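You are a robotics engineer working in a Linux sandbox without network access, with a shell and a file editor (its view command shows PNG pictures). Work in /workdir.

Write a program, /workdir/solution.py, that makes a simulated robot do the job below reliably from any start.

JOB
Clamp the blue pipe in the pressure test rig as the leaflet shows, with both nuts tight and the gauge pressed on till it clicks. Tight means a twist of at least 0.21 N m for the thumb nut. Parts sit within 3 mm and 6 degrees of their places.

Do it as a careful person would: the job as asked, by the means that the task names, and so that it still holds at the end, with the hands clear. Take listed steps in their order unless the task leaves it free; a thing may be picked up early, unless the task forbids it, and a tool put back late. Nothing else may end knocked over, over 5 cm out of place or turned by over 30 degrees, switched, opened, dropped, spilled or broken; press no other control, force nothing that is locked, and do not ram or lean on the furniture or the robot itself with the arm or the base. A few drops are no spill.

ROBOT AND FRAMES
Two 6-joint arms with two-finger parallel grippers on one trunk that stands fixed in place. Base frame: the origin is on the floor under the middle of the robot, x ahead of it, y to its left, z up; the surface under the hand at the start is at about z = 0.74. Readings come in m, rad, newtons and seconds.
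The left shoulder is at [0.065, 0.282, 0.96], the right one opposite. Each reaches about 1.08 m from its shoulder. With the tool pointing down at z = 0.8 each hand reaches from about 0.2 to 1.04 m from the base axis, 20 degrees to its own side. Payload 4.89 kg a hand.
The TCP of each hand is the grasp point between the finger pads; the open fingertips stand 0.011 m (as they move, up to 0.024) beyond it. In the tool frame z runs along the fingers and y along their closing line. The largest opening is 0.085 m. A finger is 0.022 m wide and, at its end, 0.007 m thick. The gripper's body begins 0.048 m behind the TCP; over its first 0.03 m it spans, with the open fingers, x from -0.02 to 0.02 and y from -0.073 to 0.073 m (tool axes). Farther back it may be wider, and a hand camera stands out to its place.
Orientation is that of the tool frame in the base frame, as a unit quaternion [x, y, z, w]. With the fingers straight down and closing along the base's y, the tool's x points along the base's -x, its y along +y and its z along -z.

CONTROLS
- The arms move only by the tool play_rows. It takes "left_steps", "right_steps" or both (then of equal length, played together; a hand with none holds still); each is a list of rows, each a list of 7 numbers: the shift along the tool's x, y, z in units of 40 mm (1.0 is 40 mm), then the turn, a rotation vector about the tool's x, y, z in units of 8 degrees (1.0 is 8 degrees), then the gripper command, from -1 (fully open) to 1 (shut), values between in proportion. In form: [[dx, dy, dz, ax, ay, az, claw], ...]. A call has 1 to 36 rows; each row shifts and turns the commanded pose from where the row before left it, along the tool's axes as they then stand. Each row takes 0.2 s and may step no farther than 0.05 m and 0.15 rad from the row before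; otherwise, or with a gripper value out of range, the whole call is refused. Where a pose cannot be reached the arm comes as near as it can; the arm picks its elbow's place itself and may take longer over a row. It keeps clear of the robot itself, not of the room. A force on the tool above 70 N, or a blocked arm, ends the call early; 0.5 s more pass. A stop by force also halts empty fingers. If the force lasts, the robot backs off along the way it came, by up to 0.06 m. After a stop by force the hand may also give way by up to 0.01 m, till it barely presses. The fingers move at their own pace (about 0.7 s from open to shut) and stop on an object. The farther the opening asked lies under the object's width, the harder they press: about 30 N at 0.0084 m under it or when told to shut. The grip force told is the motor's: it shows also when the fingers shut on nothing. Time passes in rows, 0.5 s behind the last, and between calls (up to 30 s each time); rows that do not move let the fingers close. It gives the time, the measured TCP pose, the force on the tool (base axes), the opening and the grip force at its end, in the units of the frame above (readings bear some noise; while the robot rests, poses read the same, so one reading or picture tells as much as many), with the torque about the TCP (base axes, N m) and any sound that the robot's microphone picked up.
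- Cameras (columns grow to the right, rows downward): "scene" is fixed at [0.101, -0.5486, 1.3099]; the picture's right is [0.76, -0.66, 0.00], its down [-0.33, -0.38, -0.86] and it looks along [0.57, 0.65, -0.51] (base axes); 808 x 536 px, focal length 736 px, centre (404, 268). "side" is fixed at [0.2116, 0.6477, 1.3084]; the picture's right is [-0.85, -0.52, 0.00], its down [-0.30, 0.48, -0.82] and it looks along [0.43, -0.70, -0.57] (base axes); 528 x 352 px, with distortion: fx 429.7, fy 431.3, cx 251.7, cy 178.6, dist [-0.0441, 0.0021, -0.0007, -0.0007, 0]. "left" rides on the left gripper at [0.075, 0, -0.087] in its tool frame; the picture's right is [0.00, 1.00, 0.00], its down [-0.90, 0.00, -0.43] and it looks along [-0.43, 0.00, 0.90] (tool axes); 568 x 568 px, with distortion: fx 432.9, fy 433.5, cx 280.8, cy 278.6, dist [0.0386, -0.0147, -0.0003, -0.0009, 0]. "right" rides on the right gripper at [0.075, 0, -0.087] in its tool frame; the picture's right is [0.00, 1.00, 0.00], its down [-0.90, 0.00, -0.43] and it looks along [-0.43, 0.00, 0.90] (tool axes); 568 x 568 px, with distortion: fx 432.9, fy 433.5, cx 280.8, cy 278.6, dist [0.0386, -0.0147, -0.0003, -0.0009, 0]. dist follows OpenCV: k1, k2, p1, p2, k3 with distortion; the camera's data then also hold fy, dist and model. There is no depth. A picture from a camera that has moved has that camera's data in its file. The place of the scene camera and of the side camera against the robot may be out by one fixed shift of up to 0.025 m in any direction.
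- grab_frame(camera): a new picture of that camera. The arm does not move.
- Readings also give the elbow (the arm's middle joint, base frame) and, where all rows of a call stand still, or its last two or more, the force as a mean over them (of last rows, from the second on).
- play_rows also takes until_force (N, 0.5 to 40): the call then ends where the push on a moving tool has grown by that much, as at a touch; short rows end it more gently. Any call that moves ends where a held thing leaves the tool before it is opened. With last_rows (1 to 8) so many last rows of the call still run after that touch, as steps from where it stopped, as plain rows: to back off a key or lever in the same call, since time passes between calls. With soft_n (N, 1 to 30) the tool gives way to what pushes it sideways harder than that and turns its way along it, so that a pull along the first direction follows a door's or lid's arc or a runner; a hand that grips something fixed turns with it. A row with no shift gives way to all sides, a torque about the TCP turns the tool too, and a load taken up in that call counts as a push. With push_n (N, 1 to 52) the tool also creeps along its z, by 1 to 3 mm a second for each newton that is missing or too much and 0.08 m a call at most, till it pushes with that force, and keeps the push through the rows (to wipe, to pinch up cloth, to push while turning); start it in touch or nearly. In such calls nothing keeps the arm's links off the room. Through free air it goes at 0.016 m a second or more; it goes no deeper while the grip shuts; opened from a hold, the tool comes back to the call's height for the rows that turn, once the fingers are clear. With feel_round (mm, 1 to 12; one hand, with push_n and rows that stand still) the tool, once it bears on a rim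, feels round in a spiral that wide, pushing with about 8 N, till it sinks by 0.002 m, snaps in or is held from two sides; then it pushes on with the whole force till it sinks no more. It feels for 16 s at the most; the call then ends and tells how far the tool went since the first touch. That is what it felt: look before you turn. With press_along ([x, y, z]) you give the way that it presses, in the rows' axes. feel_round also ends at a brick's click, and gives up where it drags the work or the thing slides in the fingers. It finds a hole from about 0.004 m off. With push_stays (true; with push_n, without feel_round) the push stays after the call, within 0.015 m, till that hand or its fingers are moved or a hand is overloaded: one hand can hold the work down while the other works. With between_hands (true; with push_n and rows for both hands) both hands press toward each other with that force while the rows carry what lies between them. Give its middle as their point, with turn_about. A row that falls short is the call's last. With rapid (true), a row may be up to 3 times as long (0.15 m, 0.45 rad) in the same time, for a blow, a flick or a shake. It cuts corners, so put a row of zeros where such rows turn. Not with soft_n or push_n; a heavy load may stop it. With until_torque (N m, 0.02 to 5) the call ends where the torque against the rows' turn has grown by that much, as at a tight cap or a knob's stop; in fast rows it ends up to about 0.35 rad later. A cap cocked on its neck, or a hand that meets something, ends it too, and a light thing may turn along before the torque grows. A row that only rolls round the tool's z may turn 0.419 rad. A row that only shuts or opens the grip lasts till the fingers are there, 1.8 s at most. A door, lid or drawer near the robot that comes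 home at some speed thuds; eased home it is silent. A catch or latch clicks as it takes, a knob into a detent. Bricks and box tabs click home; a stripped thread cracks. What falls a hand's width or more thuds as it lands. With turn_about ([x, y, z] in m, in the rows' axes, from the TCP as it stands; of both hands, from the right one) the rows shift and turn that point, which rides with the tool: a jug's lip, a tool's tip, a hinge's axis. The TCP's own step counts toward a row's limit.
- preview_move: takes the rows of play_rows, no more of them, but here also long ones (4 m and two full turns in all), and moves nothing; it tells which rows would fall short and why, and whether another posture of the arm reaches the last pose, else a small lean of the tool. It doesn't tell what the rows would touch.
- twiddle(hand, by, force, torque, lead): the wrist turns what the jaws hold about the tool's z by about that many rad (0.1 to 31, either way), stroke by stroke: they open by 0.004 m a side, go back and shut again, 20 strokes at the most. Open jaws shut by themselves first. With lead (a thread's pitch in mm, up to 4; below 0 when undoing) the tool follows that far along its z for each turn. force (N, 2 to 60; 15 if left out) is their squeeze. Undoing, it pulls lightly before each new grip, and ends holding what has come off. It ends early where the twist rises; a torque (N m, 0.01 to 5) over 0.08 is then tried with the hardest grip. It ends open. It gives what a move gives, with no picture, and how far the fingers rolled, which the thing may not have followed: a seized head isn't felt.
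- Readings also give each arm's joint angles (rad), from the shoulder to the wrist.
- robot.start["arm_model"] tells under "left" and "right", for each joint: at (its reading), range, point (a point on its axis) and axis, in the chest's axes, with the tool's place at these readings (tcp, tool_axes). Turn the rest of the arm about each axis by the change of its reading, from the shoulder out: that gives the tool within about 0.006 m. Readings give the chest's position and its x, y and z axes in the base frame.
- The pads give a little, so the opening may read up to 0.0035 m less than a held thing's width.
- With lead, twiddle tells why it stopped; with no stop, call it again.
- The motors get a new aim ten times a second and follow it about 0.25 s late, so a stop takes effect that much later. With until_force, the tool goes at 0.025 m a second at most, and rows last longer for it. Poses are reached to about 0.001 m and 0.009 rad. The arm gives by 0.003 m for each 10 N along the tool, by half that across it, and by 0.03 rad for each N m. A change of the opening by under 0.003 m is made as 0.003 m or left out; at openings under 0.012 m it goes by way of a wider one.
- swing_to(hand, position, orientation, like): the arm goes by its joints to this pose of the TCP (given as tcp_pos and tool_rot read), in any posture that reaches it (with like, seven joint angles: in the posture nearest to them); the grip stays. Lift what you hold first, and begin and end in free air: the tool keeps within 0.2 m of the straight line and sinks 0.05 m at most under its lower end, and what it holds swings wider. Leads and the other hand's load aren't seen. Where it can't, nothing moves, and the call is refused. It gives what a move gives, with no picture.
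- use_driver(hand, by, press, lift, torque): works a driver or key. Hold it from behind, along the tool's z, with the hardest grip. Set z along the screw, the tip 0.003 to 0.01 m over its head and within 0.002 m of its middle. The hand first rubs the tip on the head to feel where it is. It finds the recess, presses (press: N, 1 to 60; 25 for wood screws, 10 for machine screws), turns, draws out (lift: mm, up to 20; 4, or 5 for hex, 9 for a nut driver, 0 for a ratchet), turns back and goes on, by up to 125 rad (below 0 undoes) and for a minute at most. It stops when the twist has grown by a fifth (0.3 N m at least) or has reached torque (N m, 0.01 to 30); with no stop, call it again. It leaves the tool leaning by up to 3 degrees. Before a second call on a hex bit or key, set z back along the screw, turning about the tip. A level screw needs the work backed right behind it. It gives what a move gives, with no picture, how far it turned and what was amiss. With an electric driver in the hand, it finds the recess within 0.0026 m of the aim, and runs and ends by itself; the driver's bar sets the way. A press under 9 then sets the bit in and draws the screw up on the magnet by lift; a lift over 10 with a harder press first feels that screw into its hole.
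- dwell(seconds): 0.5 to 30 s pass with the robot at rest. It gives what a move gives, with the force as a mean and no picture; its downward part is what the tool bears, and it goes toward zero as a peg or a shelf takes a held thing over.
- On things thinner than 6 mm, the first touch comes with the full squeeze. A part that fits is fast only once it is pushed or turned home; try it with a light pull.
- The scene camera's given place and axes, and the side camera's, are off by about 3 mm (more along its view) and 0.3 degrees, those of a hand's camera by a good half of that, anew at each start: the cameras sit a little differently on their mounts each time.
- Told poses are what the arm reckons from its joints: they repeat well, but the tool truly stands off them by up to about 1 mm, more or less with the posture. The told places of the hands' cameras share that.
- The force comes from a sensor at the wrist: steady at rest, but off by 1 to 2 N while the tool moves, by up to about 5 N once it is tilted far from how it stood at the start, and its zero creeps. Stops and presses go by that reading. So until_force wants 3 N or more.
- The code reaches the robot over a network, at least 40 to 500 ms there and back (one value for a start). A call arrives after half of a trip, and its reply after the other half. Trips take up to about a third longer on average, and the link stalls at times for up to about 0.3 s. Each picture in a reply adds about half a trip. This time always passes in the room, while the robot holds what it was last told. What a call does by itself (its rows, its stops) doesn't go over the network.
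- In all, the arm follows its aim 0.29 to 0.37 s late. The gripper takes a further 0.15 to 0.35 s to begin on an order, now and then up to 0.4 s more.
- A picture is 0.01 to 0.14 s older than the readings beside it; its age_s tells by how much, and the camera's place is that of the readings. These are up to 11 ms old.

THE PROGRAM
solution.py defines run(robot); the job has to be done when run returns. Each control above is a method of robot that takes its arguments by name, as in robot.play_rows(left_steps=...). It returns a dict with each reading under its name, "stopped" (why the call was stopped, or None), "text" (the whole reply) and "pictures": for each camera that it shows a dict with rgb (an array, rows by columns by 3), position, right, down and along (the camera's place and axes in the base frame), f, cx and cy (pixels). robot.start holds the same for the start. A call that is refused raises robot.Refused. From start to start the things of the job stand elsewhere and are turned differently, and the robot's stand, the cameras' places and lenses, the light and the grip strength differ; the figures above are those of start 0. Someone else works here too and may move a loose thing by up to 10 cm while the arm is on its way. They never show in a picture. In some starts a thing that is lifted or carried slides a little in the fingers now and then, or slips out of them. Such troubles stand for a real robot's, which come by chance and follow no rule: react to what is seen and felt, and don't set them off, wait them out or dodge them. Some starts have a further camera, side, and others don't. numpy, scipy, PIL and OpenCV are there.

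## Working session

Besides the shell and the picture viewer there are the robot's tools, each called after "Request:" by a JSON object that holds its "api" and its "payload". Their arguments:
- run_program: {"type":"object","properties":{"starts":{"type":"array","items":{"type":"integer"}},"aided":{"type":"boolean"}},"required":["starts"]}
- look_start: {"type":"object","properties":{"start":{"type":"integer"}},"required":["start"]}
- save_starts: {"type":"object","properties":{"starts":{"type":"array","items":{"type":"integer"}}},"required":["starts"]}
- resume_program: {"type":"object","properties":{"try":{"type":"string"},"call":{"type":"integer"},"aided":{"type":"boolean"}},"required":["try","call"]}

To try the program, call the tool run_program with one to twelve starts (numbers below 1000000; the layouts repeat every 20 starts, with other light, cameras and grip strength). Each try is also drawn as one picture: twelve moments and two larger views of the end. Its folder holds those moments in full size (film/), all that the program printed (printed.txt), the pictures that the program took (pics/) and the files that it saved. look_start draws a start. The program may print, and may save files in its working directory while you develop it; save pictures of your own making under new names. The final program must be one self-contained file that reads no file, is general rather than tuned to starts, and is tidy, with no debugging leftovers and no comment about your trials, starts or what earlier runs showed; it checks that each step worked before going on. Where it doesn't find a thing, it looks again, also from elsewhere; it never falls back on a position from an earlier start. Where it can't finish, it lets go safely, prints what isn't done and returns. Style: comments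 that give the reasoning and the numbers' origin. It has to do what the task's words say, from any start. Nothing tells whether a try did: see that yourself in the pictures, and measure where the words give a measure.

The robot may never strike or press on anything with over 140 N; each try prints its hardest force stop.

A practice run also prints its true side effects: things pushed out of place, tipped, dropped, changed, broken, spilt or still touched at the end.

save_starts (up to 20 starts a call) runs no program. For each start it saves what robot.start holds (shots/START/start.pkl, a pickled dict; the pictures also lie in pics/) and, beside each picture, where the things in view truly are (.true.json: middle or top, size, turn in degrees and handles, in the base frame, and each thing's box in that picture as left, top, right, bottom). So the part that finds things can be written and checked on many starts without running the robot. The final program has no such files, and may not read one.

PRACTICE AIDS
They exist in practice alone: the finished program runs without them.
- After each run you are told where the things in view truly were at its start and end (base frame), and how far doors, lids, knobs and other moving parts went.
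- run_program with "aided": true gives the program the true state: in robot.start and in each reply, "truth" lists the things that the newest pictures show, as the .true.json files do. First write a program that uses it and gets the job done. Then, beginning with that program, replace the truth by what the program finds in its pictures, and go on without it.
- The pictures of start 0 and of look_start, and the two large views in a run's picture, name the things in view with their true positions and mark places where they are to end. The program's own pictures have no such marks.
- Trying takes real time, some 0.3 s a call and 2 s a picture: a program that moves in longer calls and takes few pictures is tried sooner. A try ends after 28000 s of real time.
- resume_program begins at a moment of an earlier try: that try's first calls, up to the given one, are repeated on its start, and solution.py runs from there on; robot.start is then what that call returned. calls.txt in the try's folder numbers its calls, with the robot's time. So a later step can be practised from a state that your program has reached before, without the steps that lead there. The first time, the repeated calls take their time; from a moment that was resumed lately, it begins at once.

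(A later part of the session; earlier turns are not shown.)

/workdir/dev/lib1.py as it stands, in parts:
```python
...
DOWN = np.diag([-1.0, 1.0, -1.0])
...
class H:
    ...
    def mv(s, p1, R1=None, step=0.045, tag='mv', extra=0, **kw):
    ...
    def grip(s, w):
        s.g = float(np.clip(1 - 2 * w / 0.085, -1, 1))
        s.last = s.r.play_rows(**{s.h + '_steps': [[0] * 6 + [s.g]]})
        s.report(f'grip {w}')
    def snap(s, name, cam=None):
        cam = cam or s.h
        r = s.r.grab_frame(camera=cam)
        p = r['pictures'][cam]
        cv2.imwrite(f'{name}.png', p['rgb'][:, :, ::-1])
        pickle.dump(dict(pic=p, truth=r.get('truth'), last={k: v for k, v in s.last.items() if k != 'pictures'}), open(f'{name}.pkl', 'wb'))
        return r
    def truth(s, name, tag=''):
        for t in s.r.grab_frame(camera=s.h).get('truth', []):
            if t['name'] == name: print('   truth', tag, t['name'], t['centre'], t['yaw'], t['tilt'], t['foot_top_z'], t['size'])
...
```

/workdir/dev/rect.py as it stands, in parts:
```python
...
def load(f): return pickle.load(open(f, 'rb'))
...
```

View /workdir/start0/pics/000_scene.png

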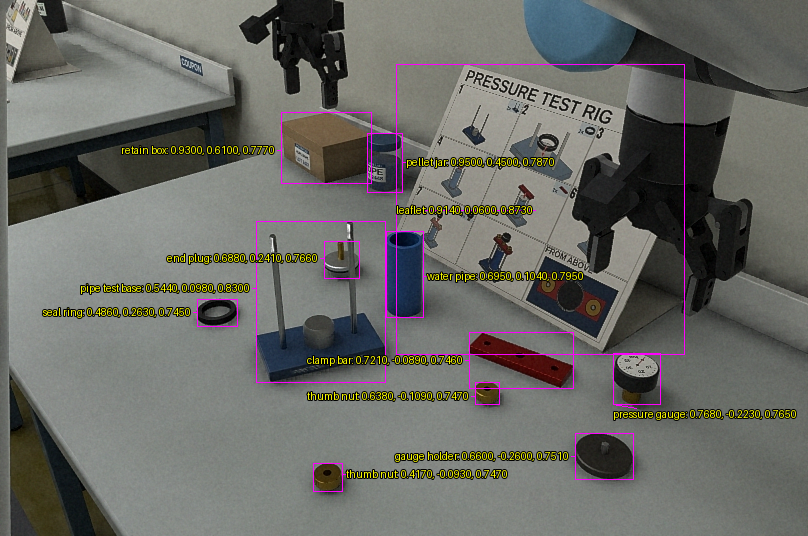

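View /workdir/runs/011_start4/film.png

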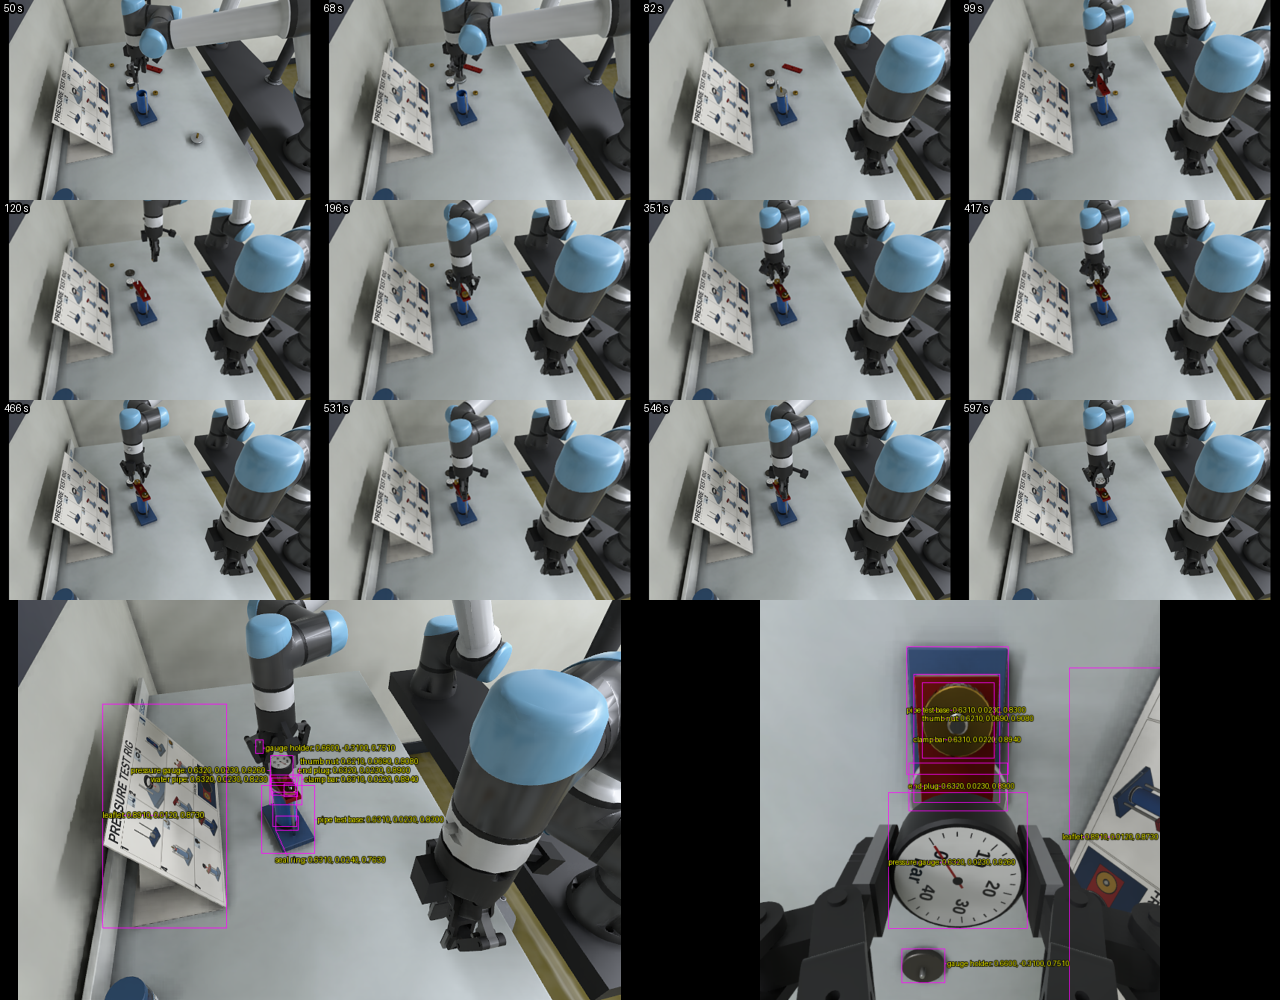

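```bash
cd /workdir && python3 - <<'E'
import json
for s in range(20):
    d={}
    import glob
    for f in glob.glob(f'shots/{s}/pics/*.true.json'):
        for t in json.load(open(f))['things']:
            d[(t['name'],tuple(t['centre']))]=t
    print(s, ' | '.join(f"{t['name'].split()[-1]} {t['centre'][0]:.3f},{t['centre'][1]:.3f}" + (f" y{t['yaw']:.0f}" if t['name'] in('pipe test base','clamp bar','leaflet') else '') for t in d.values()))
E
cat > dev/e10.py <<'E'

def run(robot):
    t0 = time.time()
    T = {}
    for t in robot.start['truth']: T.setdefault(t['name'], []).append(t)
    L = H(robot, 'left'); R = H(robot, 'right')
    g = T['pressure gauge'][0]['centre'][:2]; plug = T['end plug'][0]['centre'][:2]
    base = T['pipe test base'][0]; print(g, plug, base)
    A, B = (L, R) if g[1] + plug[1] > 0 else (R, L)
    B.mv([0.5, 0.5 if B is L else -0.5, 1.08], DOWN)
    print(robot.preview_move(**{A.h + '_steps': [[-10, 0, 0, 0, 0, 0, -1], [-10, 0, 0, 0, 0, 0, -1]]}))
    A.mv(g + [1.0], DOWN); A.mv(g + [0.84]); A.mv(g + [0.789], step=0.01); A.grip(0)
    A.mv(g + [1.0]); A.mv(plug + [1.0]); A.mv(plug + [0.86]); A.snap('g_near')
    A.mv(plug + [0.83], step=0.002, until_force=6); A.truth('pressure gauge'); A.truth('end plug')
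    for i in range(28):
        A.mv(A.p - [0, 0, 0.001], extra=2)
        if i % 3 == 0: A.truth('pressure gauge')
        if A.last[A.h + '_force'][2] > 40: break
    print(A.last['text'])
    print({k: v for k, v in A.last.items() if k not in ('pictures', 'truth')})
    A.truth('pressure gauge'); A.truth('end plug')
    A.mv(A.p + [0, 0, 0.05]); A.truth('pressure gauge'); A.truth('end plug')
    print('wall', t0, time.time())
E
cat dev/lib1.py dev/e10.py > solution.py
```

```text
0 base 0.544,0.098 y160 | ring 0.486,0.263 | pipe 0.695,0.104 | plug 0.688,0.241 | bar 0.721,-0.089 y105 | nut 0.417,-0.093 | nut 0.638,-0.109 | gauge 0.768,-0.223 | holder 0.660,-0.260 | jar 0.950,0.450 | leaflet 0.914,0.060 y-91 | box 0.930,0.610
1 base 0.667,0.104 y-163 | ring 0.918,0.224 | pipe 0.646,-0.111 | plug 0.856,0.027 | bar 0.767,-0.101 y103 | nut 0.839,-0.155 | nut 0.909,-0.070 | gauge 0.718,-0.236 | holder 0.860,-0.360
2 base 0.356,-0.051 y-111 | ring 0.459,0.386 | pipe 0.525,0.291 | plug 0.585,0.094 | bar 0.695,-0.110 y110 | nut 0.586,0.166 | nut 0.589,-0.279 | gauge 0.555,-0.028 | holder 0.610,-0.210 | leaflet 0.835,0.197 y-85
3 base 0.627,-0.067 y-155 | ring 0.714,0.205 | pipe 0.514,0.137 | plug 0.712,0.356 | bar 0.419,-0.077 y56 | nut 0.731,-0.268 | nut 0.617,-0.375 | gauge 0.637,-0.189 | holder 0.660,-0.310 | leaflet 0.876,0.051 y-94
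4 base 0.631,0.023 y103 | ring 0.661,0.340 | pipe 0.605,0.226 | plug 0.427,0.235 | bar 0.520,-0.321 y139 | nut 0.545,-0.097 | nut 0.764,-0.408 | gauge 0.668,-0.179 | holder 0.660,-0.310
5 base 0.488,0.100 y-76 | ring 0.456,0.297 | pipe 0.657,0.257 | plug 0.712,0.415 | bar 0.467,-0.033 y-10 | nut 0.594,0.000 | nut 0.674,0.016 | gauge 0.498,-0.187 | holder 0.610,-0.260 | leaflet 0.841,0.054 y-94
6 base 0.492,-0.360 y104 | ring 0.609,0.182 | pipe 0.585,0.075 | plug 0.712,0.098 | bar 0.689,-0.195 y-91 | nut 0.741,-0.093 | nut 0.772,-0.159 | gauge 0.571,-0.180 | holder 0.710,-0.360 | leaflet 0.947,-0.052 y-88
7 base 0.401,0.049 y-164 | ring 0.524,0.269 | pipe 0.614,0.201 | plug 0.569,0.018 | bar 0.549,-0.134 y-63 | nut 0.523,0.168 | nut 0.600,0.126 | gauge 0.354,-0.071 | holder 0.610,-0.260 | jar 0.900,0.450 | leaflet 0.849,-0.013 y-87
8 base 0.683,0.124 y-99 | ring 0.634,0.259 | pipe 0.443,-0.009 | plug 0.575,0.116 | bar 0.542,-0.017 y102 | nut 0.436,-0.091 | nut 0.607,-0.168 | gauge 0.743,-0.193 | holder 0.660,-0.260 | leaflet 0.900,0.101 y-88
9 base 0.461,-0.138 y125 | ring 0.522,0.070 | pipe 0.662,0.200 | plug 0.609,-0.057 | bar 0.595,-0.239 y-82 | nut 0.440,-0.379 | nut 0.580,-0.126 | gauge 0.710,-0.450 | holder 0.610,-0.410 | leaflet 0.834,-0.123 y-82
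10 base 0.512,0.074 y163 | ring 0.461,0.183 | pipe 0.311,0.071 | plug 0.597,0.323 | bar 0.572,-0.113 y-125 | nut 0.463,-0.226 | nut 0.471,-0.368 | gauge 0.421,-0.074 | holder 0.610,-0.310 | leaflet 0.843,0.029 y-88 | jar 0.900,0.400
11 base 0.465,-0.028 y55 | ring 0.652,-0.073 | pipe 0.742,0.256 | plug 0.563,0.126 | bar 0.397,-0.212 y105 | nut 0.494,-0.254 | nut 0.727,-0.018 | gauge 0.609,-0.243 | holder 0.660,-0.360 | leaflet 0.896,-0.006 y-89
12 base 0.658,-0.011 y-82 | ring 0.533,0.020 | pipe 0.709,0.126 | plug 0.761,-0.060 | bar 0.534,-0.267 y143 | nut 0.827,-0.385 | nut 0.727,-0.283 | gauge 0.646,-0.183 | holder 0.710,-0.360
13 base 0.640,0.149 y5 | ring 0.498,0.026 | pipe 0.477,0.147 | plug 0.412,0.246 | bar 0.445,-0.285 y-136 | nut 0.578,-0.061 | nut 0.736,-0.311 | gauge 0.724,-0.088 | holder 0.660,-0.310 | leaflet 0.898,-0.078 y-94
14 base 0.614,0.176 y102 | ring 0.417,0.319 | pipe 0.489,0.193 | plug 0.630,0.365 | bar 0.748,-0.148 y-158 | nut 0.411,0.219 | nut 0.382,0.144 | gauge 0.506,0.051 | holder 0.610,-0.110 | leaflet 0.817,0.181 y-80
15 base 0.466,-0.120 y155 | ring 0.700,0.151 | pipe 0.602,0.093 | plug 0.642,-0.034 | bar 0.514,-0.297 y45 | nut 0.751,-0.307 | nut 0.682,-0.178 | gauge 0.489,-0.439 | holder 0.660,-0.360
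16 base 0.638,-0.052 y-105 | ring 0.571,0.120 | pipe 0.762,-0.013 | plug 0.672,0.107 | bar 0.738,-0.234 y84 | nut 0.410,-0.121 | nut 0.515,0.019 | gauge 0.601,-0.350 | holder 0.710,-0.360
17 base 0.664,-0.031 y168 | ring 0.665,0.197 | pipe 0.723,0.091 | plug 0.561,0.130 | bar 0.544,-0.325 y7 | nut 0.538,-0.146 | nut 0.590,-0.155 | gauge 0.400,-0.120 | holder 0.660,-0.360 | leaflet 0.890,-0.115 y-87 | jar 0.950,0.350
18 base 0.687,0.243 y-7 | ring 0.453,0.215 | pipe 0.641,0.428 | plug 0.554,0.228 | bar 0.598,0.033 y-130 | nut 0.460,0.080 | nut 0.700,-0.024 | gauge 0.683,-0.105 | holder 0.660,-0.210 | leaflet 0.886,0.066 y-89
19 base 0.651,0.092 y16 | ring 0.500,0.050 | pipe 0.732,0.216 | plug 0.636,0.264 | bar 0.564,-0.118 y-64 | nut 0.721,-0.223 | nut 0.668,-0.006 | gauge 0.577,-0.310 | holder 0.710,-0.310 | jar 1.000,0.400 | box 0.980,0.560
```

Request:
{"api": "run_program", "payload": {"starts": [0,5,11], "aided": true}}

```text
start 0: the program ran to its end; ended at 66 s after 56 calls; force stops 0; side effects: none; picture: runs/012_start0/film.png
truly, at the start (base frame, m): pipe test base middle [0.544, 0.098, 0.83], turned 160.0 degrees; seal ring middle [0.486, 0.263, 0.745], turned 151.0 degrees; water pipe middle [0.695, 0.104, 0.795], turned -138.0 degrees; end plug middle [0.688, 0.241, 0.766], turned -34.0 degrees; clamp bar middle [0.721, -0.089, 0.746], turned 105.0 degrees; thumb nut middle [0.417, -0.093, 0.747], turned 143.0 degrees; thumb nut middle [0.638, -0.109, 0.747], turned 129.0 degrees; pressure gauge middle [0.768, -0.223, 0.765], turned 143.0 degrees; gauge holder middle [0.66, -0.26, 0.751], turned -90.0 degrees; pellet jar middle [0.95, 0.45, 0.787], turned -89.0 degrees; leaflet middle [0.914, 0.06, 0.873], turned -91.0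 degrees; retain box middle [0.93, 0.61, 0.777], turned -96.0 degrees
truly, at the end (base frame, m): pipe test base middle [0.544, 0.098, 0.83], turned 160.0 degrees; seal ring middle [0.486, 0.263, 0.745], turned 151.0 degrees; water pipe middle [0.695, 0.104, 0.795], turned -138.0 degrees; end plug middle [0.688, 0.241, 0.766], turned -34.0 degrees; clamp bar middle [0.721, -0.089, 0.746], turned 105.0 degrees; thumb nut middle [0.417, -0.093, 0.747], turned 143.0 degrees; thumb nut middle [0.638, -0.109, 0.747], turned 129.0 degrees; pressure gauge middle [0.768, -0.223, 0.765], turned 143.0 degrees; pellet jar middle [0.95, 0.45, 0.787], turned -89.0 degrees; leaflet middle [0.914, 0.06, 0.873], turned -91.0 degrees; retain box middle [0.93, 0.61, 0.777], turned -96.0 degrees; gauge holder middle [0.66, -0.26, 0.751], turned -90.0 degrees
low a turn about the tool's z of: [2.967, -3.142]
chest position: [-0.0001, -0.0001, 0.96]
chest axes: [[1.0, 0.0, 0.0], [0.0, 1.0, 0.0], [0.0, 0.0, 1.0]]
{'stopped': None, 'text': "t: 64.0\nleft_tcp_pos: [0.6741, 0.3461, 0.8007]\nleft_tool_rot: [0.0, 1.0, -0.001, 0.002]\nleft_force: [0.3, 1.0, 0.9]\nleft_mean force: [0.33, 1.2, 0.97]\nleft_wrist_torque: [-0.16, 0.03, 0.03]\nleft_grip_width: 0.0\nleft_finger_force: 22.9\nleft_joint angles: [-0.099, 0.56, 0.0, 1.796, 2.36, 1.569, -0.099]\nleft_elbow: [0.2858, 0.435, 1.3202]\nright_tcp_pos: [0.5001, -0.5001, 1.0799]\nright_tool_rot: [0.001, 1.0, -0.001, 0.0]\nright_force: [-0.4, -0.4, 0.4]\nright_mean force: [-0.3, -0.39, 0.43]\nright_wrist_torque: [0.05, -0.07, -0.02]\nright_grip_width: 0.0852\nright_finger_force: 0.0\nright_joint angles: [-0.483, -0.143, 0.0, 1.864, 1.721, 1.573, -0.482]\nright_elbow: [0.0091, -0.3861, 1.381]\nleft joints allow a turn about the tool's z of: [2.967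, -3.142]\nchest position: [-0.0001, -0.0001, 0.96]\nchest axes: [[1.0, 0.0, 0.0], [0.0, 1.0, 0.0], [0.0, 0.0, 1.0]]", 't': 64.0, 'left_tcp_pos': [0.6741, 0.3461, 0.8007], 'left_tool_rot': [0.0, 1.0, -0.001, 0.002], 'left_force': [0.3, 1.0, 0.9], 'left_mean force': [0.33, 1.2, 0.97], 'left_wrist_torque': [-0.16, 0.03, 0.03], 'left_grip_width': 0.0, 'left_finger_force': 22.9, 'left_joint angles': [-0.099, 0.56, 0.0, 1.796, 2.36, 1.569, -0.099], 'left_elbow': [0.2858, 0.435, 1.3202], 'right_tcp_pos': [0.5001, -0.5001, 1.0799], 'right_tool_rot': [0.001, 1.0, -0.001, 0.0], 'right_force': [-0.4, -0.4, 0.4], 'right_mean force': [-0.3, -0.39, 0.43], 'right_wrist_torque': [0.05, -0.07, -0.02], 'right_grip_width': 0.0852, 'right_finger_force': 0.0, 'right_joint angles': [-0.483, -0.143, 0.0, 1.864, 1.721, 1.573, -0.482], 'right_elbow': [0.0091, -0.3861, 1.381], "left joints allow a turn about the tool's z of": [2.967, -3.142], 'chest position': [-0.0001, -0.0001, 0.96], 'chest axes': [[1.0, 0.0, 0.0], [0.0, 1.0, 0.0], [0.0, 0.0, 1.0]]}
   truth  pressure gauge [0.768, -0.223, 0.765] 143.0 0 [0.74, 0.79] [0.05, 0.05, 0.05]
   truth  end plug [0.688, 0.241, 0.766] -34.0 0 [0.74, 0.792] [0.054, 0.054, 0.052]
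mv [0.6739 0.3459 0.8506] err [-14.1 104.9  -1.4] [-0.1 -0.2  0. ] F [0.5, 1.2, -0.4] T [-0.21, 0.07, 0.01] w 0.0 23.7 t 65.9
   truth  pressure gauge [0.768, -0.223, 0.765] 143.0 0 [0.74, 0.79] [0.05, 0.05, 0.05]
   truth  end plug [0.688, 0.241, 0.766] -34.0 0 [0.74, 0.792] [0.054, 0.054, 0.052]
wall 1798165357.4818149 1798165477.58318

start 5: the program ran to its end; ended at 73 s after 56 calls; force stops 0; side effects: rig gauge is still touched; picture: runs/012_start5/film.png
truly, at the start (base frame, m): pipe test base middle [0.488, 0.1, 0.83], turned -76.0 degrees; seal ring middle [0.456, 0.297, 0.745], turned 6.0 degrees; water pipe middle [0.657, 0.257, 0.795], turned 153.0 degrees; end plug middle [0.712, 0.415, 0.766], turned -78.0 degrees; clamp bar middle [0.467, -0.033, 0.746], turned -10.0 degrees; thumb nut middle [0.594, 0.0, 0.747], turned 60.0 degrees; thumb nut middle [0.674, 0.016, 0.747], turned -171.0 degrees; pressure gauge middle [0.498, -0.187, 0.765], turned 145.0 degrees; gauge holder middle [0.61, -0.26, 0.751], turned -90.0 degrees; leaflet middle [0.841, 0.054, 0.873], turned -94.0 degrees
truly, at the end (base frame, m): pipe test base middle [0.488, 0.1, 0.83], turned -76.0 degrees; seal ring middle [0.456, 0.297, 0.745], turned 6.0 degrees; water pipe middle [0.657, 0.257, 0.795], turned 153.0 degrees; end plug middle [0.711, 0.414, 0.805], turned -76.0 degrees; clamp bar middle [0.467, -0.033, 0.746], turned -10.0 degrees; thumb nut middle [0.594, 0.0, 0.747], turned 60.0 degrees; thumb nut middle [0.674, 0.016, 0.747], turned -171.0 degrees; pressure gauge middle [0.711, 0.414, 0.84], turned 146.0 degrees; pellet jar middle [0.9, 0.45, 0.787], turned -89.0 degrees; retain box middle [0.88, 0.61, 0.777], turned -96.0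 degrees; leaflet middle [0.841, 0.054, 0.873], turned -94.0 degrees; gauge holder middle [0.61, -0.26, 0.751], turned -90.0 degrees
, -3.142]
chest position: [-0.0004, -0.0001, 0.96]
chest axes: [[1.0, 0.0, 0.0005], [0.0, 1.0, 0.0003], [-0.0005, -0.0003, 1.0]]
{'stopped': None, 'text': "t: 70.1\nleft_tcp_pos: [0.714, 0.4144, 0.8122]\nleft_tool_rot: [0.0, 1.0, 0.001, 0.004]\nleft_force: [0.2, 1.1, 22.3]\nleft_mean force: [0.05, 1.09, 22.38]\nleft_wrist_torque: [-0.01, -0.01, -0.01]\nleft_grip_width: 0.0487\nleft_finger_force: 31.4\nleft_joint angles: [-0.197, 0.606, 0.0, 1.679, 2.292, 1.571, -0.197]\nleft_elbow: [0.2991, 0.4608, 1.309]\nright_tcp_pos: [0.4998, -0.5, 1.0799]\nright_tool_rot: [0.0, 1.0, 0.001, 0.001]\nright_force: [-0.4, -0.3, 0.1]\nright_mean force: [-0.35, -0.42, 0.1]\nright_wrist_torque: [0.03, -0.05, 0.0]\nright_grip_width: 0.0853\nright_finger_force: 0.2\nright_joint angles: [-0.483, -0.143, 0.0, 1.864, 1.721, 1.569, -0.485]\nright_elbow: [0.01, -0.386, 1.381]\nleft joints allow a turn about the tool's z of: [2.793, -3.142]\nchest position: [-0.0004, -0.0001, 0.96]\nchest axes: [[1.0, 0.0, 0.0005], [0.0, 1.0, 0.0003], [-0.0005, -0.0003, 1.0]]", 't': 70.1, 'left_tcp_pos': [0.714, 0.4144, 0.8122], 'left_tool_rot': [0.0, 1.0, 0.001, 0.004], 'left_force': [0.2, 1.1, 22.3], 'left_mean force': [0.05, 1.09, 22.38], 'left_wrist_torque': [-0.01, -0.01, -0.01], 'left_grip_width': 0.0487, 'left_finger_force': 31.4, 'left_joint angles': [-0.197, 0.606, 0.0, 1.679, 2.292, 1.571, -0.197], 'left_elbow': [0.2991, 0.4608, 1.309], 'right_tcp_pos': [0.4998, -0.5, 1.0799], 'right_tool_rot': [0.0, 1.0, 0.001, 0.001], 'right_force': [-0.4, -0.3, 0.1], 'right_mean force': [-0.35, -0.42, 0.1], 'right_wrist_torque': [0.03, -0.05, 0.0], 'right_grip_width': 0.0853, 'right_finger_force':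 0.2, 'right_joint angles': [-0.483, -0.143, 0.0, 1.864, 1.721, 1.569, -0.485], 'right_elbow': [0.01, -0.386, 1.381], "left joints allow a turn about the tool's z of": [2.793, -3.142], 'chest position': [-0.0004, -0.0001, 0.96], 'chest axes': [[1.0, 0.0, 0.0005], [0.0, 1.0, 0.0003], [-0.0005, -0.0003, 1.0]]}
   truth  pressure gauge [0.713, 0.414, 0.801] 146.0 0 [0.776, 0.826] [0.05, 0.05, 0.05]
   truth  end plug [0.713, 0.414, 0.766] -76.0 0 [0.74, 0.792] [0.054, 0.054, 0.052]
mv [0.7114 0.4144 0.8511] err [-0.6 -0.6 -0.9] [0. 0. 0.] F [0.0, -0.6, -2.3] T [0.09, -0.01, -0.02] w 0.0487 30.8 t 72.3
   truth  pressure gauge [0.711, 0.414, 0.84] 146.0 0 [0.815, 0.865] [0.05, 0.05, 0.05]
   truth  end plug [0.711, 0.414, 0.805] -76.0 0 [0.779, 0.832] [0.054, 0.054, 0.052]
wall 1798165356.2622144 1798165511.4582758

start 11: the program ran to its end; ended at 76 s after 56 calls; force stops 0; side effects: rig gauge is still touched; picture: runs/012_start11/film.png
truly, at the start (base frame, m): pipe test base middle [0.465, -0.028, 0.83], turned 55.0 degrees; seal ring middle [0.652, -0.073, 0.745], turned -136.0 degrees; water pipe middle [0.742, 0.256, 0.795], turned -110.0 degrees; end plug middle [0.563, 0.126, 0.766], turned 42.0 degrees; clamp bar middle [0.397, -0.212, 0.746], turned 105.0 degrees; thumb nut middle [0.494, -0.254, 0.747], turned -40.0 degrees; thumb nut middle [0.727, -0.018, 0.747], turned 25.0 degrees; pressure gauge middle [0.609, -0.243, 0.765], turned 113.0 degrees; gauge holder middle [0.66, -0.36, 0.751], turned -90.0 degrees; leaflet middle [0.896, -0.006, 0.873], turned -89.0 degrees
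truly, at the end (base frame, m): pipe test base middle [0.465, -0.028, 0.83], turned 55.0 degrees; seal ring middle [0.652, -0.073, 0.745], turned -136.0 degrees; water pipe middle [0.742, 0.256, 0.795], turned -110.0 degrees; end plug middle [0.563, 0.126, 0.804], turned 47.0 degrees; clamp bar middle [0.397, -0.212, 0.746], turned 105.0 degrees; thumb nut middle [0.494, -0.254, 0.747], turned -40.0 degrees; thumb nut middle [0.727, -0.018, 0.747], turned 25.0 degrees; pressure gauge middle [0.563, 0.126, 0.839], turned 123.0 degrees; leaflet middle [0.896, -0.006, 0.873], turned -89.0 degrees
hest position: [-0.0003, -0.0, 0.9599]
chest axes: [[1.0, 0.0, 0.0005], [0.0, 1.0, 0.0001], [-0.0005, -0.0001, 1.0]]
{'stopped': None, 'text': "t: 71.6\nleft_tcp_pos: [0.4997, 0.4999, 1.0801]\nleft_tool_rot: [0.0, 1.0, 0.0, 0.0]\nleft_force: [0.0, -0.5, 0.5]\nleft_mean force: [0.09, -0.42, 0.57]\nleft_wrist_torque: [0.09, 0.0, -0.01]\nleft_grip_width: 0.0852\nleft_finger_force: 0.0\nleft_joint angles: [-0.485, -0.145, 0.0, 1.866, 1.721, 1.571, -0.485]\nleft_elbow: [0.0091, 0.3849, 1.3809]\nright_tcp_pos: [0.5652, 0.1271, 0.8147]\nright_tool_rot: [0.001, 1.0, 0.003, 0.005]\nright_force: [-0.7, -0.5, 24.2]\nright_mean force: [-1.01, -0.14, 24.21]\nright_wrist_torque: [-0.16, -0.04, -0.05]\nright_grip_width: 0.0488\nright_finger_force: 33.2\nright_joint angles: [0.644, 0.777, 0.0, 1.353, 2.14, 1.573, 0.646]\nright_elbow: [0.2942, -0.2351, 1.2631]\nright joints allow a turn about the tool's z of: [2.269, -3.665]\nchest position: [-0.0003, -0.0, 0.9599]\nchest axes: [[1.0, 0.0, 0.0005], [0.0, 1.0, 0.0001], [-0.0005, -0.0001, 1.0]]", 't': 71.6, 'left_tcp_pos': [0.4997, 0.4999, 1.0801], 'left_tool_rot': [0.0, 1.0, 0.0, 0.0], 'left_force': [0.0, -0.5, 0.5], 'left_mean force': [0.09, -0.42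, 0.57], 'left_wrist_torque': [0.09, 0.0, -0.01], 'left_grip_width': 0.0852, 'left_finger_force': 0.0, 'left_joint angles': [-0.485, -0.145, 0.0, 1.866, 1.721, 1.571, -0.485], 'left_elbow': [0.0091, 0.3849, 1.3809], 'right_tcp_pos': [0.5652, 0.1271, 0.8147], 'right_tool_rot': [0.001, 1.0, 0.003, 0.005], 'right_force': [-0.7, -0.5, 24.2], 'right_mean force': [-1.01, -0.14, 24.21], 'right_wrist_torque': [-0.16, -0.04, -0.05], 'right_grip_width': 0.0488, 'right_finger_force': 33.2, 'right_joint angles': [0.644, 0.777, 0.0, 1.353, 2.14, 1.573, 0.646], 'right_elbow': [0.2942, -0.2351, 1.2631], "right joints allow a turn about the tool's z of": [2.269, -3.665], 'chest position': [-0.0003, -0.0, 0.9599], 'chest axes': [[1.0, 0.0, 0.0005], [0.0, 1.0, 0.0001], [-0.0005, -0.0001, 1.0]]}
   truth  pressure gauge [0.565, 0.127, 0.801] 123.0 0 [0.776, 0.826] [0.05, 0.05, 0.05]
   truth  end plug [0.565, 0.127, 0.766] 47.0 0 [0.74, 0.792] [0.054, 0.054, 0.052]
mv [0.5632 0.1258 0.8512] err [ 0.2 -0.2 -0.8] [0.1 0.  0. ] F [0.1, 0.3, -2.7] T [-0.05, 0.01, -0.04] w 0.0488 33.5 t 74.4
   truth  pressure gauge [0.563, 0.126, 0.839] 123.0 1 [0.813, 0.864] [0.05, 0.05, 0.05]
   truth  end plug [0.563, 0.126, 0.804] 47.0 1 [0.777, 0.83] [0.054, 0.054, 0.052]
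wall 1798165357.2986581 1798165512.2197464
```

```bash
cd /workdir; cut -c1-420 runs/012_start5/printed.txt | head -60; head -12 runs/012_start0/printed.txt | cut -c1-900
```

```text
[0.498, -0.187] [0.712, 0.415] {'name': 'pipe test base', 'centre': [0.488, 0.1, 0.83], 'size': [0.15, 0.084, 0.18], 'yaw': -76.0, 'tilt': 0, 'foot_top_z': [0.74, 0.92]}
mv [ 0.5    -0.5001  1.0799] err [ 0.  -0.1 -0.1] [ 0.3 -0.1  0. ] F [-0.2, -0.2, 0.2] T [0.03, -0.01, -0.02] w 0.0853 0.1 t 2.8
{'stopped': None, 'text': 'left hand would fall short: row 1, 2 (row 1: joint 3 at its end (1 is at the shoulder); short by 0.021 m and 0.0 rad; no clear posture reaches the last pose from here)', 'left hand would fall short': 'row 1, 2 (row 1: joint 3 at its end (1 is at the shoulder); short by 0.021 m and 0.0 rad; no clear posture reaches the last pose from here)', 'truth': [{'name': 'pipe test base', 'centre': [0.
mv [ 0.4984 -0.1865  0.9999] err [ 0.4  0.5 -0.1] [0. 0. 0.] F [0.2, 0.4, -0.2] T [-0.05, 0.03, -0.01] w 0.0853 0.0 t 6.9
mv [ 0.4974 -0.1869  0.8397] err [-0.6  0.1 -0.3] [0. 0. 0.] F [0.0, 0.2, 0.1] T [-0.02, 0.0, 0.01] w 0.0853 0.0 t 9.3
mv [ 0.4976 -0.1871  0.7891] err [-0.4 -0.1  0.1] [0. 0. 0.] F [-0.3, -0.1, 0.8] T [0.02, -0.05, 0.0] w 0.0853 0.0 t 11.3
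grip 0 [ 0.4977 -0.1871  0.7894] err [-0.3 -0.1  0.4] [0. 0. 0.] F [0.1, 0.0, 0.4] T [0.01, 0.0, 0.0] w 0.0493 32.6 t 13.5
mv [ 0.4974 -0.1869  0.9993] err [-0.6  0.1 -0.7] [0.  0.1 0. ] F [0.0, 0.3, -0.8] T [-0.05, -0.01, 0.0] w 0.0493 32.3 t 15.3
mv [0.712  0.4142 1.    ] err [ 0.  -0.8  0. ] [0. 0. 0.] F [0.0, 0.3, -1.3] T [-0.05, -0.02, -0.01] w 0.0493 31.7 t 20.0
mv [0.7119 0.4144 0.8599] err [-0.1 -0.6 -0.1] [0. 0. 0.] F [-0.1, 0.0, -1.2] T [-0.01, -0.01, 0.0] w 0.0493 32.7 t 22.5
mv [0.7125 0.4147 0.8295] err [ 0.5 -0.3 -0.5] [0. 0. 0.] F [-0.1, 0.1, -1.0] T [-0.02, 0.0, 0.01] w 0.0493 32.4 t 26.8
   truth  pressure gauge [0.712, 0.415, 0.805] 145.0 0 [0.78, 0.83] [0.05, 0.05, 0.05]
   truth  end plug [0.712, 0.415, 0.766] -78.0 0 [0.74, 0.793] [0.054, 0.054, 0.052]
mv [0.7123 0.4147 0.8286] err [ 0.3 -0.3 -0.4] [0. 0. 0.] F [0.1, 0.2, -0.6] T [-0.04, 0.01, 0.0] w 0.0493 32.5 t 28.9
   truth  pressure gauge [0.712, 0.415, 0.804] 145.0 0 [0.779, 0.829] [0.05, 0.05, 0.05]
mv [0.7124 0.4145 0.8274] err [ 0.4 -0.5 -0.6] [0. 0. 0.] F [-0.1, 0.2, -1.0] T [-0.04, -0.01, 0.01] w 0.0493 33.1 t 30.6
mv [0.7124 0.4145 0.8271] err [ 0.4 -0.5  0.1] [0. 0. 0.] F [-0.5, 0.0, -0.4] T [-0.01, -0.07, 0.01] w 0.0493 32.1 t 32.0
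mv [0.7125 0.4145 0.827 ] err [ 0.5 -0.5  1. ] [0. 0. 0.] F [-0.1, 0.5, 2.8] T [-0.1, 0.02, 0.01] w 0.0493 32.3 t 33.5
   truth  pressure gauge [0.712, 0.415, 0.802] 145.0 0 [0.777, 0.827] [0.05, 0.05, 0.05]
mv [0.7126 0.4145 0.827 ] err [ 0.6 -0.5  2. ] [0. 0. 0.] F [-0.5, -0.1, 5.0] T [-0.02, 0.0, 0.01] w 0.0493 31.8 t 35.2
mv [0.7127 0.4145 0.8269] err [ 0.7 -0.5  2.9] [0. 0. 0.] F [-1.2, 0.0, 7.0] T [-0.03, 0.01, 0.0] w 0.0493 32.6 t 36.6
mv [0.7125 0.4144 0.8269] err [ 0.5 -0.6  3.9] [ 0.  -0.2  0. ] F [0.4, 0.6, 8.7] T [-0.03, 0.01, 0.01] w 0.0493 32.3 t 38.0
   truth  pressure gauge [0.713, 0.414, 0.802] 145.0 0 [0.777, 0.827] [0.05, 0.05, 0.05]
mv [0.7126 0.4145 0.8265] err [ 0.6 -0.5  4.5] [0. 0. 0.] F [-1.7, -0.1, 11.4] T [-0.03, 0.09, 0.01] w 0.0493 32.4 t 39.8
mv [0.7125 0.4144 0.8265] err [ 0.5 -0.6  5.5] [ 0.1 -0.2  0. ] F [-0.5, 0.7, 13.0] T [-0.04, 0.06, 0.01] w 0.0493 32.1 t 41.2
mv [0.7125 0.4144 0.8265] err [ 0.5 -0.6  6.5] [ 0.1 -0.2  0. ] F [-0.7, 0.5, 14.6] T [-0.05, 0.05, 0.01] w 0.0493 31.8 t 42.6
   truth  pressure gauge [0.713, 0.414, 0.802] 145.0 0 [0.777, 0.827] [0.05, 0.05, 0.05]
mv [0.7126 0.4144 0.8264] err [ 0.6 -0.6  7.4] [ 0.1 -0.2  0. ] F [-1.1, 0.8, 17.3] T [-0.06, 0.03, 0.01] w 0.0493 32.8 t 44.4
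mv [0.7127 0.4148 0.8257] err [ 0.7 -0.2  7.7] [ 0.1 -0.2  0. ] F [-1.6, 1.4, 16.9] T [-0.05, 0.06, 0.01] w 0.0493 32.2 t 45.8 heard: snap
mv [0.7128 0.4149 0.8257] err [ 0.8 -0.1  8.7] [ 0.  -0.3  0. ] F [-1.5, 0.8, 19.3] T [-0.07, 0.16, 0.01] w 0.0493 32.5 t 47.2
   truth  pressure gauge [0.713, 0.415, 0.801] 145.0 0 [0.776, 0.826] [0.05, 0.05, 0.05]
mv [0.7129 0.4148 0.8257] err [ 0.9 -0.2  9.7] [ 0.1 -0.3  0. ] F [-1.8, 0.7, 20.7] T [-0.05, 0.09, 0.01] w 0.0493 32.6 t 48.9
mv [0.7131 0.4148 0.8252] err [ 1.1 -0.2 10.2] [ 0.1 -0.3  0. ] F [-2.0, 0.9, 22.3] T [-0.03, 0.09, -0.02] w 0.0493 33.2 t 50.3
mv [0.7132 0.4147 0.8246] err [ 1.2 -0.3 10.6] [ 0.1 -0.3  0. ] F [-2.0, 0.7, 22.3] T [-0.03, 0.05, -0.02] w 0.0493 32.4 t 51.7
   truth  pressure gauge [0.713, 0.415, 0.801] 145.0 0 [0.776, 0.826] [0.05, 0.05, 0.05]
mv [0.7135 0.4146 0.8227] err [ 1.5 -0.4  9.7] [ 0.  -0.3 -0.1] F [-1.5, 0.4, 22.1] T [-0.06, 0.05, -0.04] w 0.0493 32.7 t 53.5
mv [0.7135 0.4146 0.8223] err [ 1.5 -0.4 10.3] [ 0.  -0.3  0. ] F [-1.8, 0.6, 21.2] T [-0.01, 0.0, 0.0] w 0.0493 31.6 t 54.9
mv [0.7138 0.4147 0.8213] err [ 1.8 -0.3 10.3] [ 0.1 -0.3  0. ] F [-2.5, 0.2, 22.6] T [0.0, -0.04, -0.01] w 0.0493 30.9 t 56.3
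   truth  pressure gauge [0.714, 0.414, 0.801] 146.0 0 [0.776, 0.826] [0.05, 0.05, 0.05]
mv [0.7137 0.4145 0.8206] err [ 1.7 -0.5 10.6] [ 0.1 -0.5  0. ] F [-0.9, 1.3, 22.6] T [0.0, -0.02, 0.0] w 0.0487 31.7 t 58.0
mv [0.7135 0.4146 0.8196] err [ 1.5 -0.4 10.6] [ 0.  -0.5  0. ] F [-0.1, -0.6, 22.3] T [-0.02, 0.0, -0.01] w 0.0487 31.8 t 59.4
mv [0.7136 0.4145 0.8187] err [ 1.6 -0.5 10.7] [ 0.1 -0.5  0. ] F [-0.7, 1.3, 22.2] T [-0.02, 0.0, -0.01] w 0.0487 31.4 t 60.8
   truth  pressure gauge [0.713, 0.414, 0.801] 146.0 0 [0.776, 0.826] [0.05, 0.05, 0.05]
mv [0.7141 0.4144 0.817 ] err [ 2.1 -0.6 10. ] [ 0.1 -0.5  0. ] F [-0.3, 0.8, 21.7] T [0.01, 0.03, -0.02] w 0.0487 31.2 t 62.6
mv [0.7138 0.4146 0.8163] err [ 1.8 -0.4 10.3] [ 0.  -0.5  0. ] F [0.8, -0.4, 22.1] T [-0.05, 0.01, 0.0] w 0.0487 31.9 t 64.0
mv [0.7137 0.4144 0.8154] err [ 1.7 -0.6 10.4] [ 0.1 -0.5  0. ] F [-0.2, 0.6, 21.9] T [0.03, -0.02, -0.01] w 0.0487 31.3 t 65.4
   truth  pressure gauge [0.713, 0.414, 0.801] 146.0 0 [0.776, 0.826] [0.05, 0.05, 0.05]
mv [0.7138 0.4145 0.8145] err [ 1.8 -0.5 10.5] [ 0.  -0.5  0. ] F [0.5, -0.7, 22.0] T [0.03, -0.04, -0.01] w 0.0487 31.1 t 67.2
mv [0.7138 0.4146 0.813 ] err [ 1.8 -0.4 10. ] [ 0.  -0.5  0. ] F [-0.1, -0.7, 22.3] T [-0.04, -0.02, -0.01] w 0.0487 31.5 t 68.7
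mv [0.714  0.4144 0.8122] err [ 2.  -0.6 10.2] [ 0.1 -0.5  0. ] F [0.2, 1.1, 22.3] T [-0.01, -0.01, -0.01] w 0.0487 31.4 t 70.1
   truth  pressure gauge [0.713, 0.414, 0.801] 146.0 0 [0.776, 0.826] [0.05, 0.05, 0.05]
t: 70.1
left_tcp_pos: [0.714, 0.4144, 0.8122]
left_tool_rot: [0.0, 1.0, 0.001, 0.004]
left_force: [0.2, 1.1, 22.3]
left_mean force: [0.05, 1.09, 22.38]
left_wrist_torque: [-0.01, -0.01, -0.01]
left_grip_width: 0.0487
left_finger_force: 31.4
left_joint angles: [-0.197, 0.606, 0.0, 1.679, 2.292, 1.571, -0.197]
[0.768, -0.223] [0.688, 0.241] {'name': 'pipe test base', 'centre': [0.544, 0.098, 0.83], 'size': [0.15, 0.084, 0.18], 'yaw': 160.0, 'tilt': 0, 'foot_top_z': [0.74, 0.92]}
mv [ 0.4995 -0.4994  1.0797] err [-0.5  0.6 -0.3] [ 0.1 -0.1 -0.1] F [0.3, 0.1, 0.2] T [-0.04, 0.06, -0.02] w 0.0852 0.1 t 2.1
{'stopped': None, 'text': 'left hand would fall short: row 1, 2 (row 1: joint 3 at its end (1 is at the shoulder); short by 0.168 m and 0.0 rad; no clear posture reaches the last pose from here)', 'left hand would fall short': 'row 1, 2 (row 1: joint 3 at its end (1 is at the shoulder); short by 0.168 m and 0.0 rad; no clear posture reaches the last pose from here)', 'truth': [{'name': 'pipe test base', 'centre': [0.544, 0.098, 0.83], 'size': [0.15, 0.084, 0.18], 'yaw': 160.0, 'tilt': 0, 'foot_top_z': [0.74, 0.92]}, {'name': 'seal ring', 'centre': [0.486, 0.263, 0.745], 'size': [0.054, 0.054, 0.01], 'yaw': 151.0, 'tilt': 0, 'foot_top_z': [0.74, 0.75]}, {'name': 'water pipe', 'centre': [0.695, 0.104, 0.795], 'size': [0.05, 0.05, 0.11], 'yaw': -138.0, 'tilt': 0, 'foot_top_z': [0.74, 0.85]}, {'name': 'end plug', 'centre': [0.688, 0.241, 0.766], 'size': [0.054, 0.054, 0.052], 'yaw': -34.0, '
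mv [ 0.7533 -0.1183  1.0003] err [-14.7 104.7   0.3] [-0.1 -0.2  0. ] F [-0.2, 0.6, 0.3] T [-0.1, -0.03, 0.0] w 0.0852 0.1 t 5.2 left hand out of reach, approached as far as the arm can: row 10 (row 10: joint 3 at its end (1 is at the shoulder); short by 0.016 m and 0.0 rad)
mv [ 0.7547 -0.118   0.8412] err [-13.3 105.    1.2] [-0.1 -0.1  0. ] F [0.4, 0.7, 0.4] T [-0.13, 0.02, 0.02] w 0.0852 0.0 t 6.9
mv [ 0.7543 -0.118   0.7896] err [-13.7 105.    0.6] [-0.1 -0.1  0. ] F [0.3, 1.1, 0.9] T [-0.18, 0.05, 0.02] w 0.0852 0.0 t 8.9
grip 0 [ 0.7543 -0.1181  0.7899] err [-13.7 104.9   0.9] [-0.1 -0.2  0. ] F [0.2, 1.2, 1.2] T [-0.18, 0.03, 0.01] w 0.0 23.5 t 10.9
mv [ 0.754  -0.1184  1.0007] err [-14.  104.6   0.7] [-0.2 -0.3  0. ] F [-0.6, 0.3, 0.2] T [-0.06, -0.08, 0.01] w 0.0 22.7 t 12.8
mv [0.6735 0.3465 0.9989] err [-14.5 105.5  -1.1] [-0.3 -0.2  0. ] F [-0.5, 0.0, 0.2] T [-0.02, -0.06, 0.0] w 0.0 23.4 t 15.9
mv [0.6741 0.3459 0.8594] err [-13.9 104.9  -0.6] [-0.1 -0.1  0. ] F [-0.1, 1.1, 0.9] T [-0.18, -0.04, 0.02] w 0.0 23.6 t 17.5
mv [0.6742 0.3459 0.8291] err [-13.8 104.9  -0.9] [-0.1 -0.2  0. ] F [-0.4, 0.6, 0.5] T [-0.1, -0.06, 0.02] w 0.0 22.9 t 21.8
   truth  pressure gauge [0.768, -0.223, 0.765] 143.0 0 [0.74, 0.79] [0.05, 0.05, 0.05]
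```

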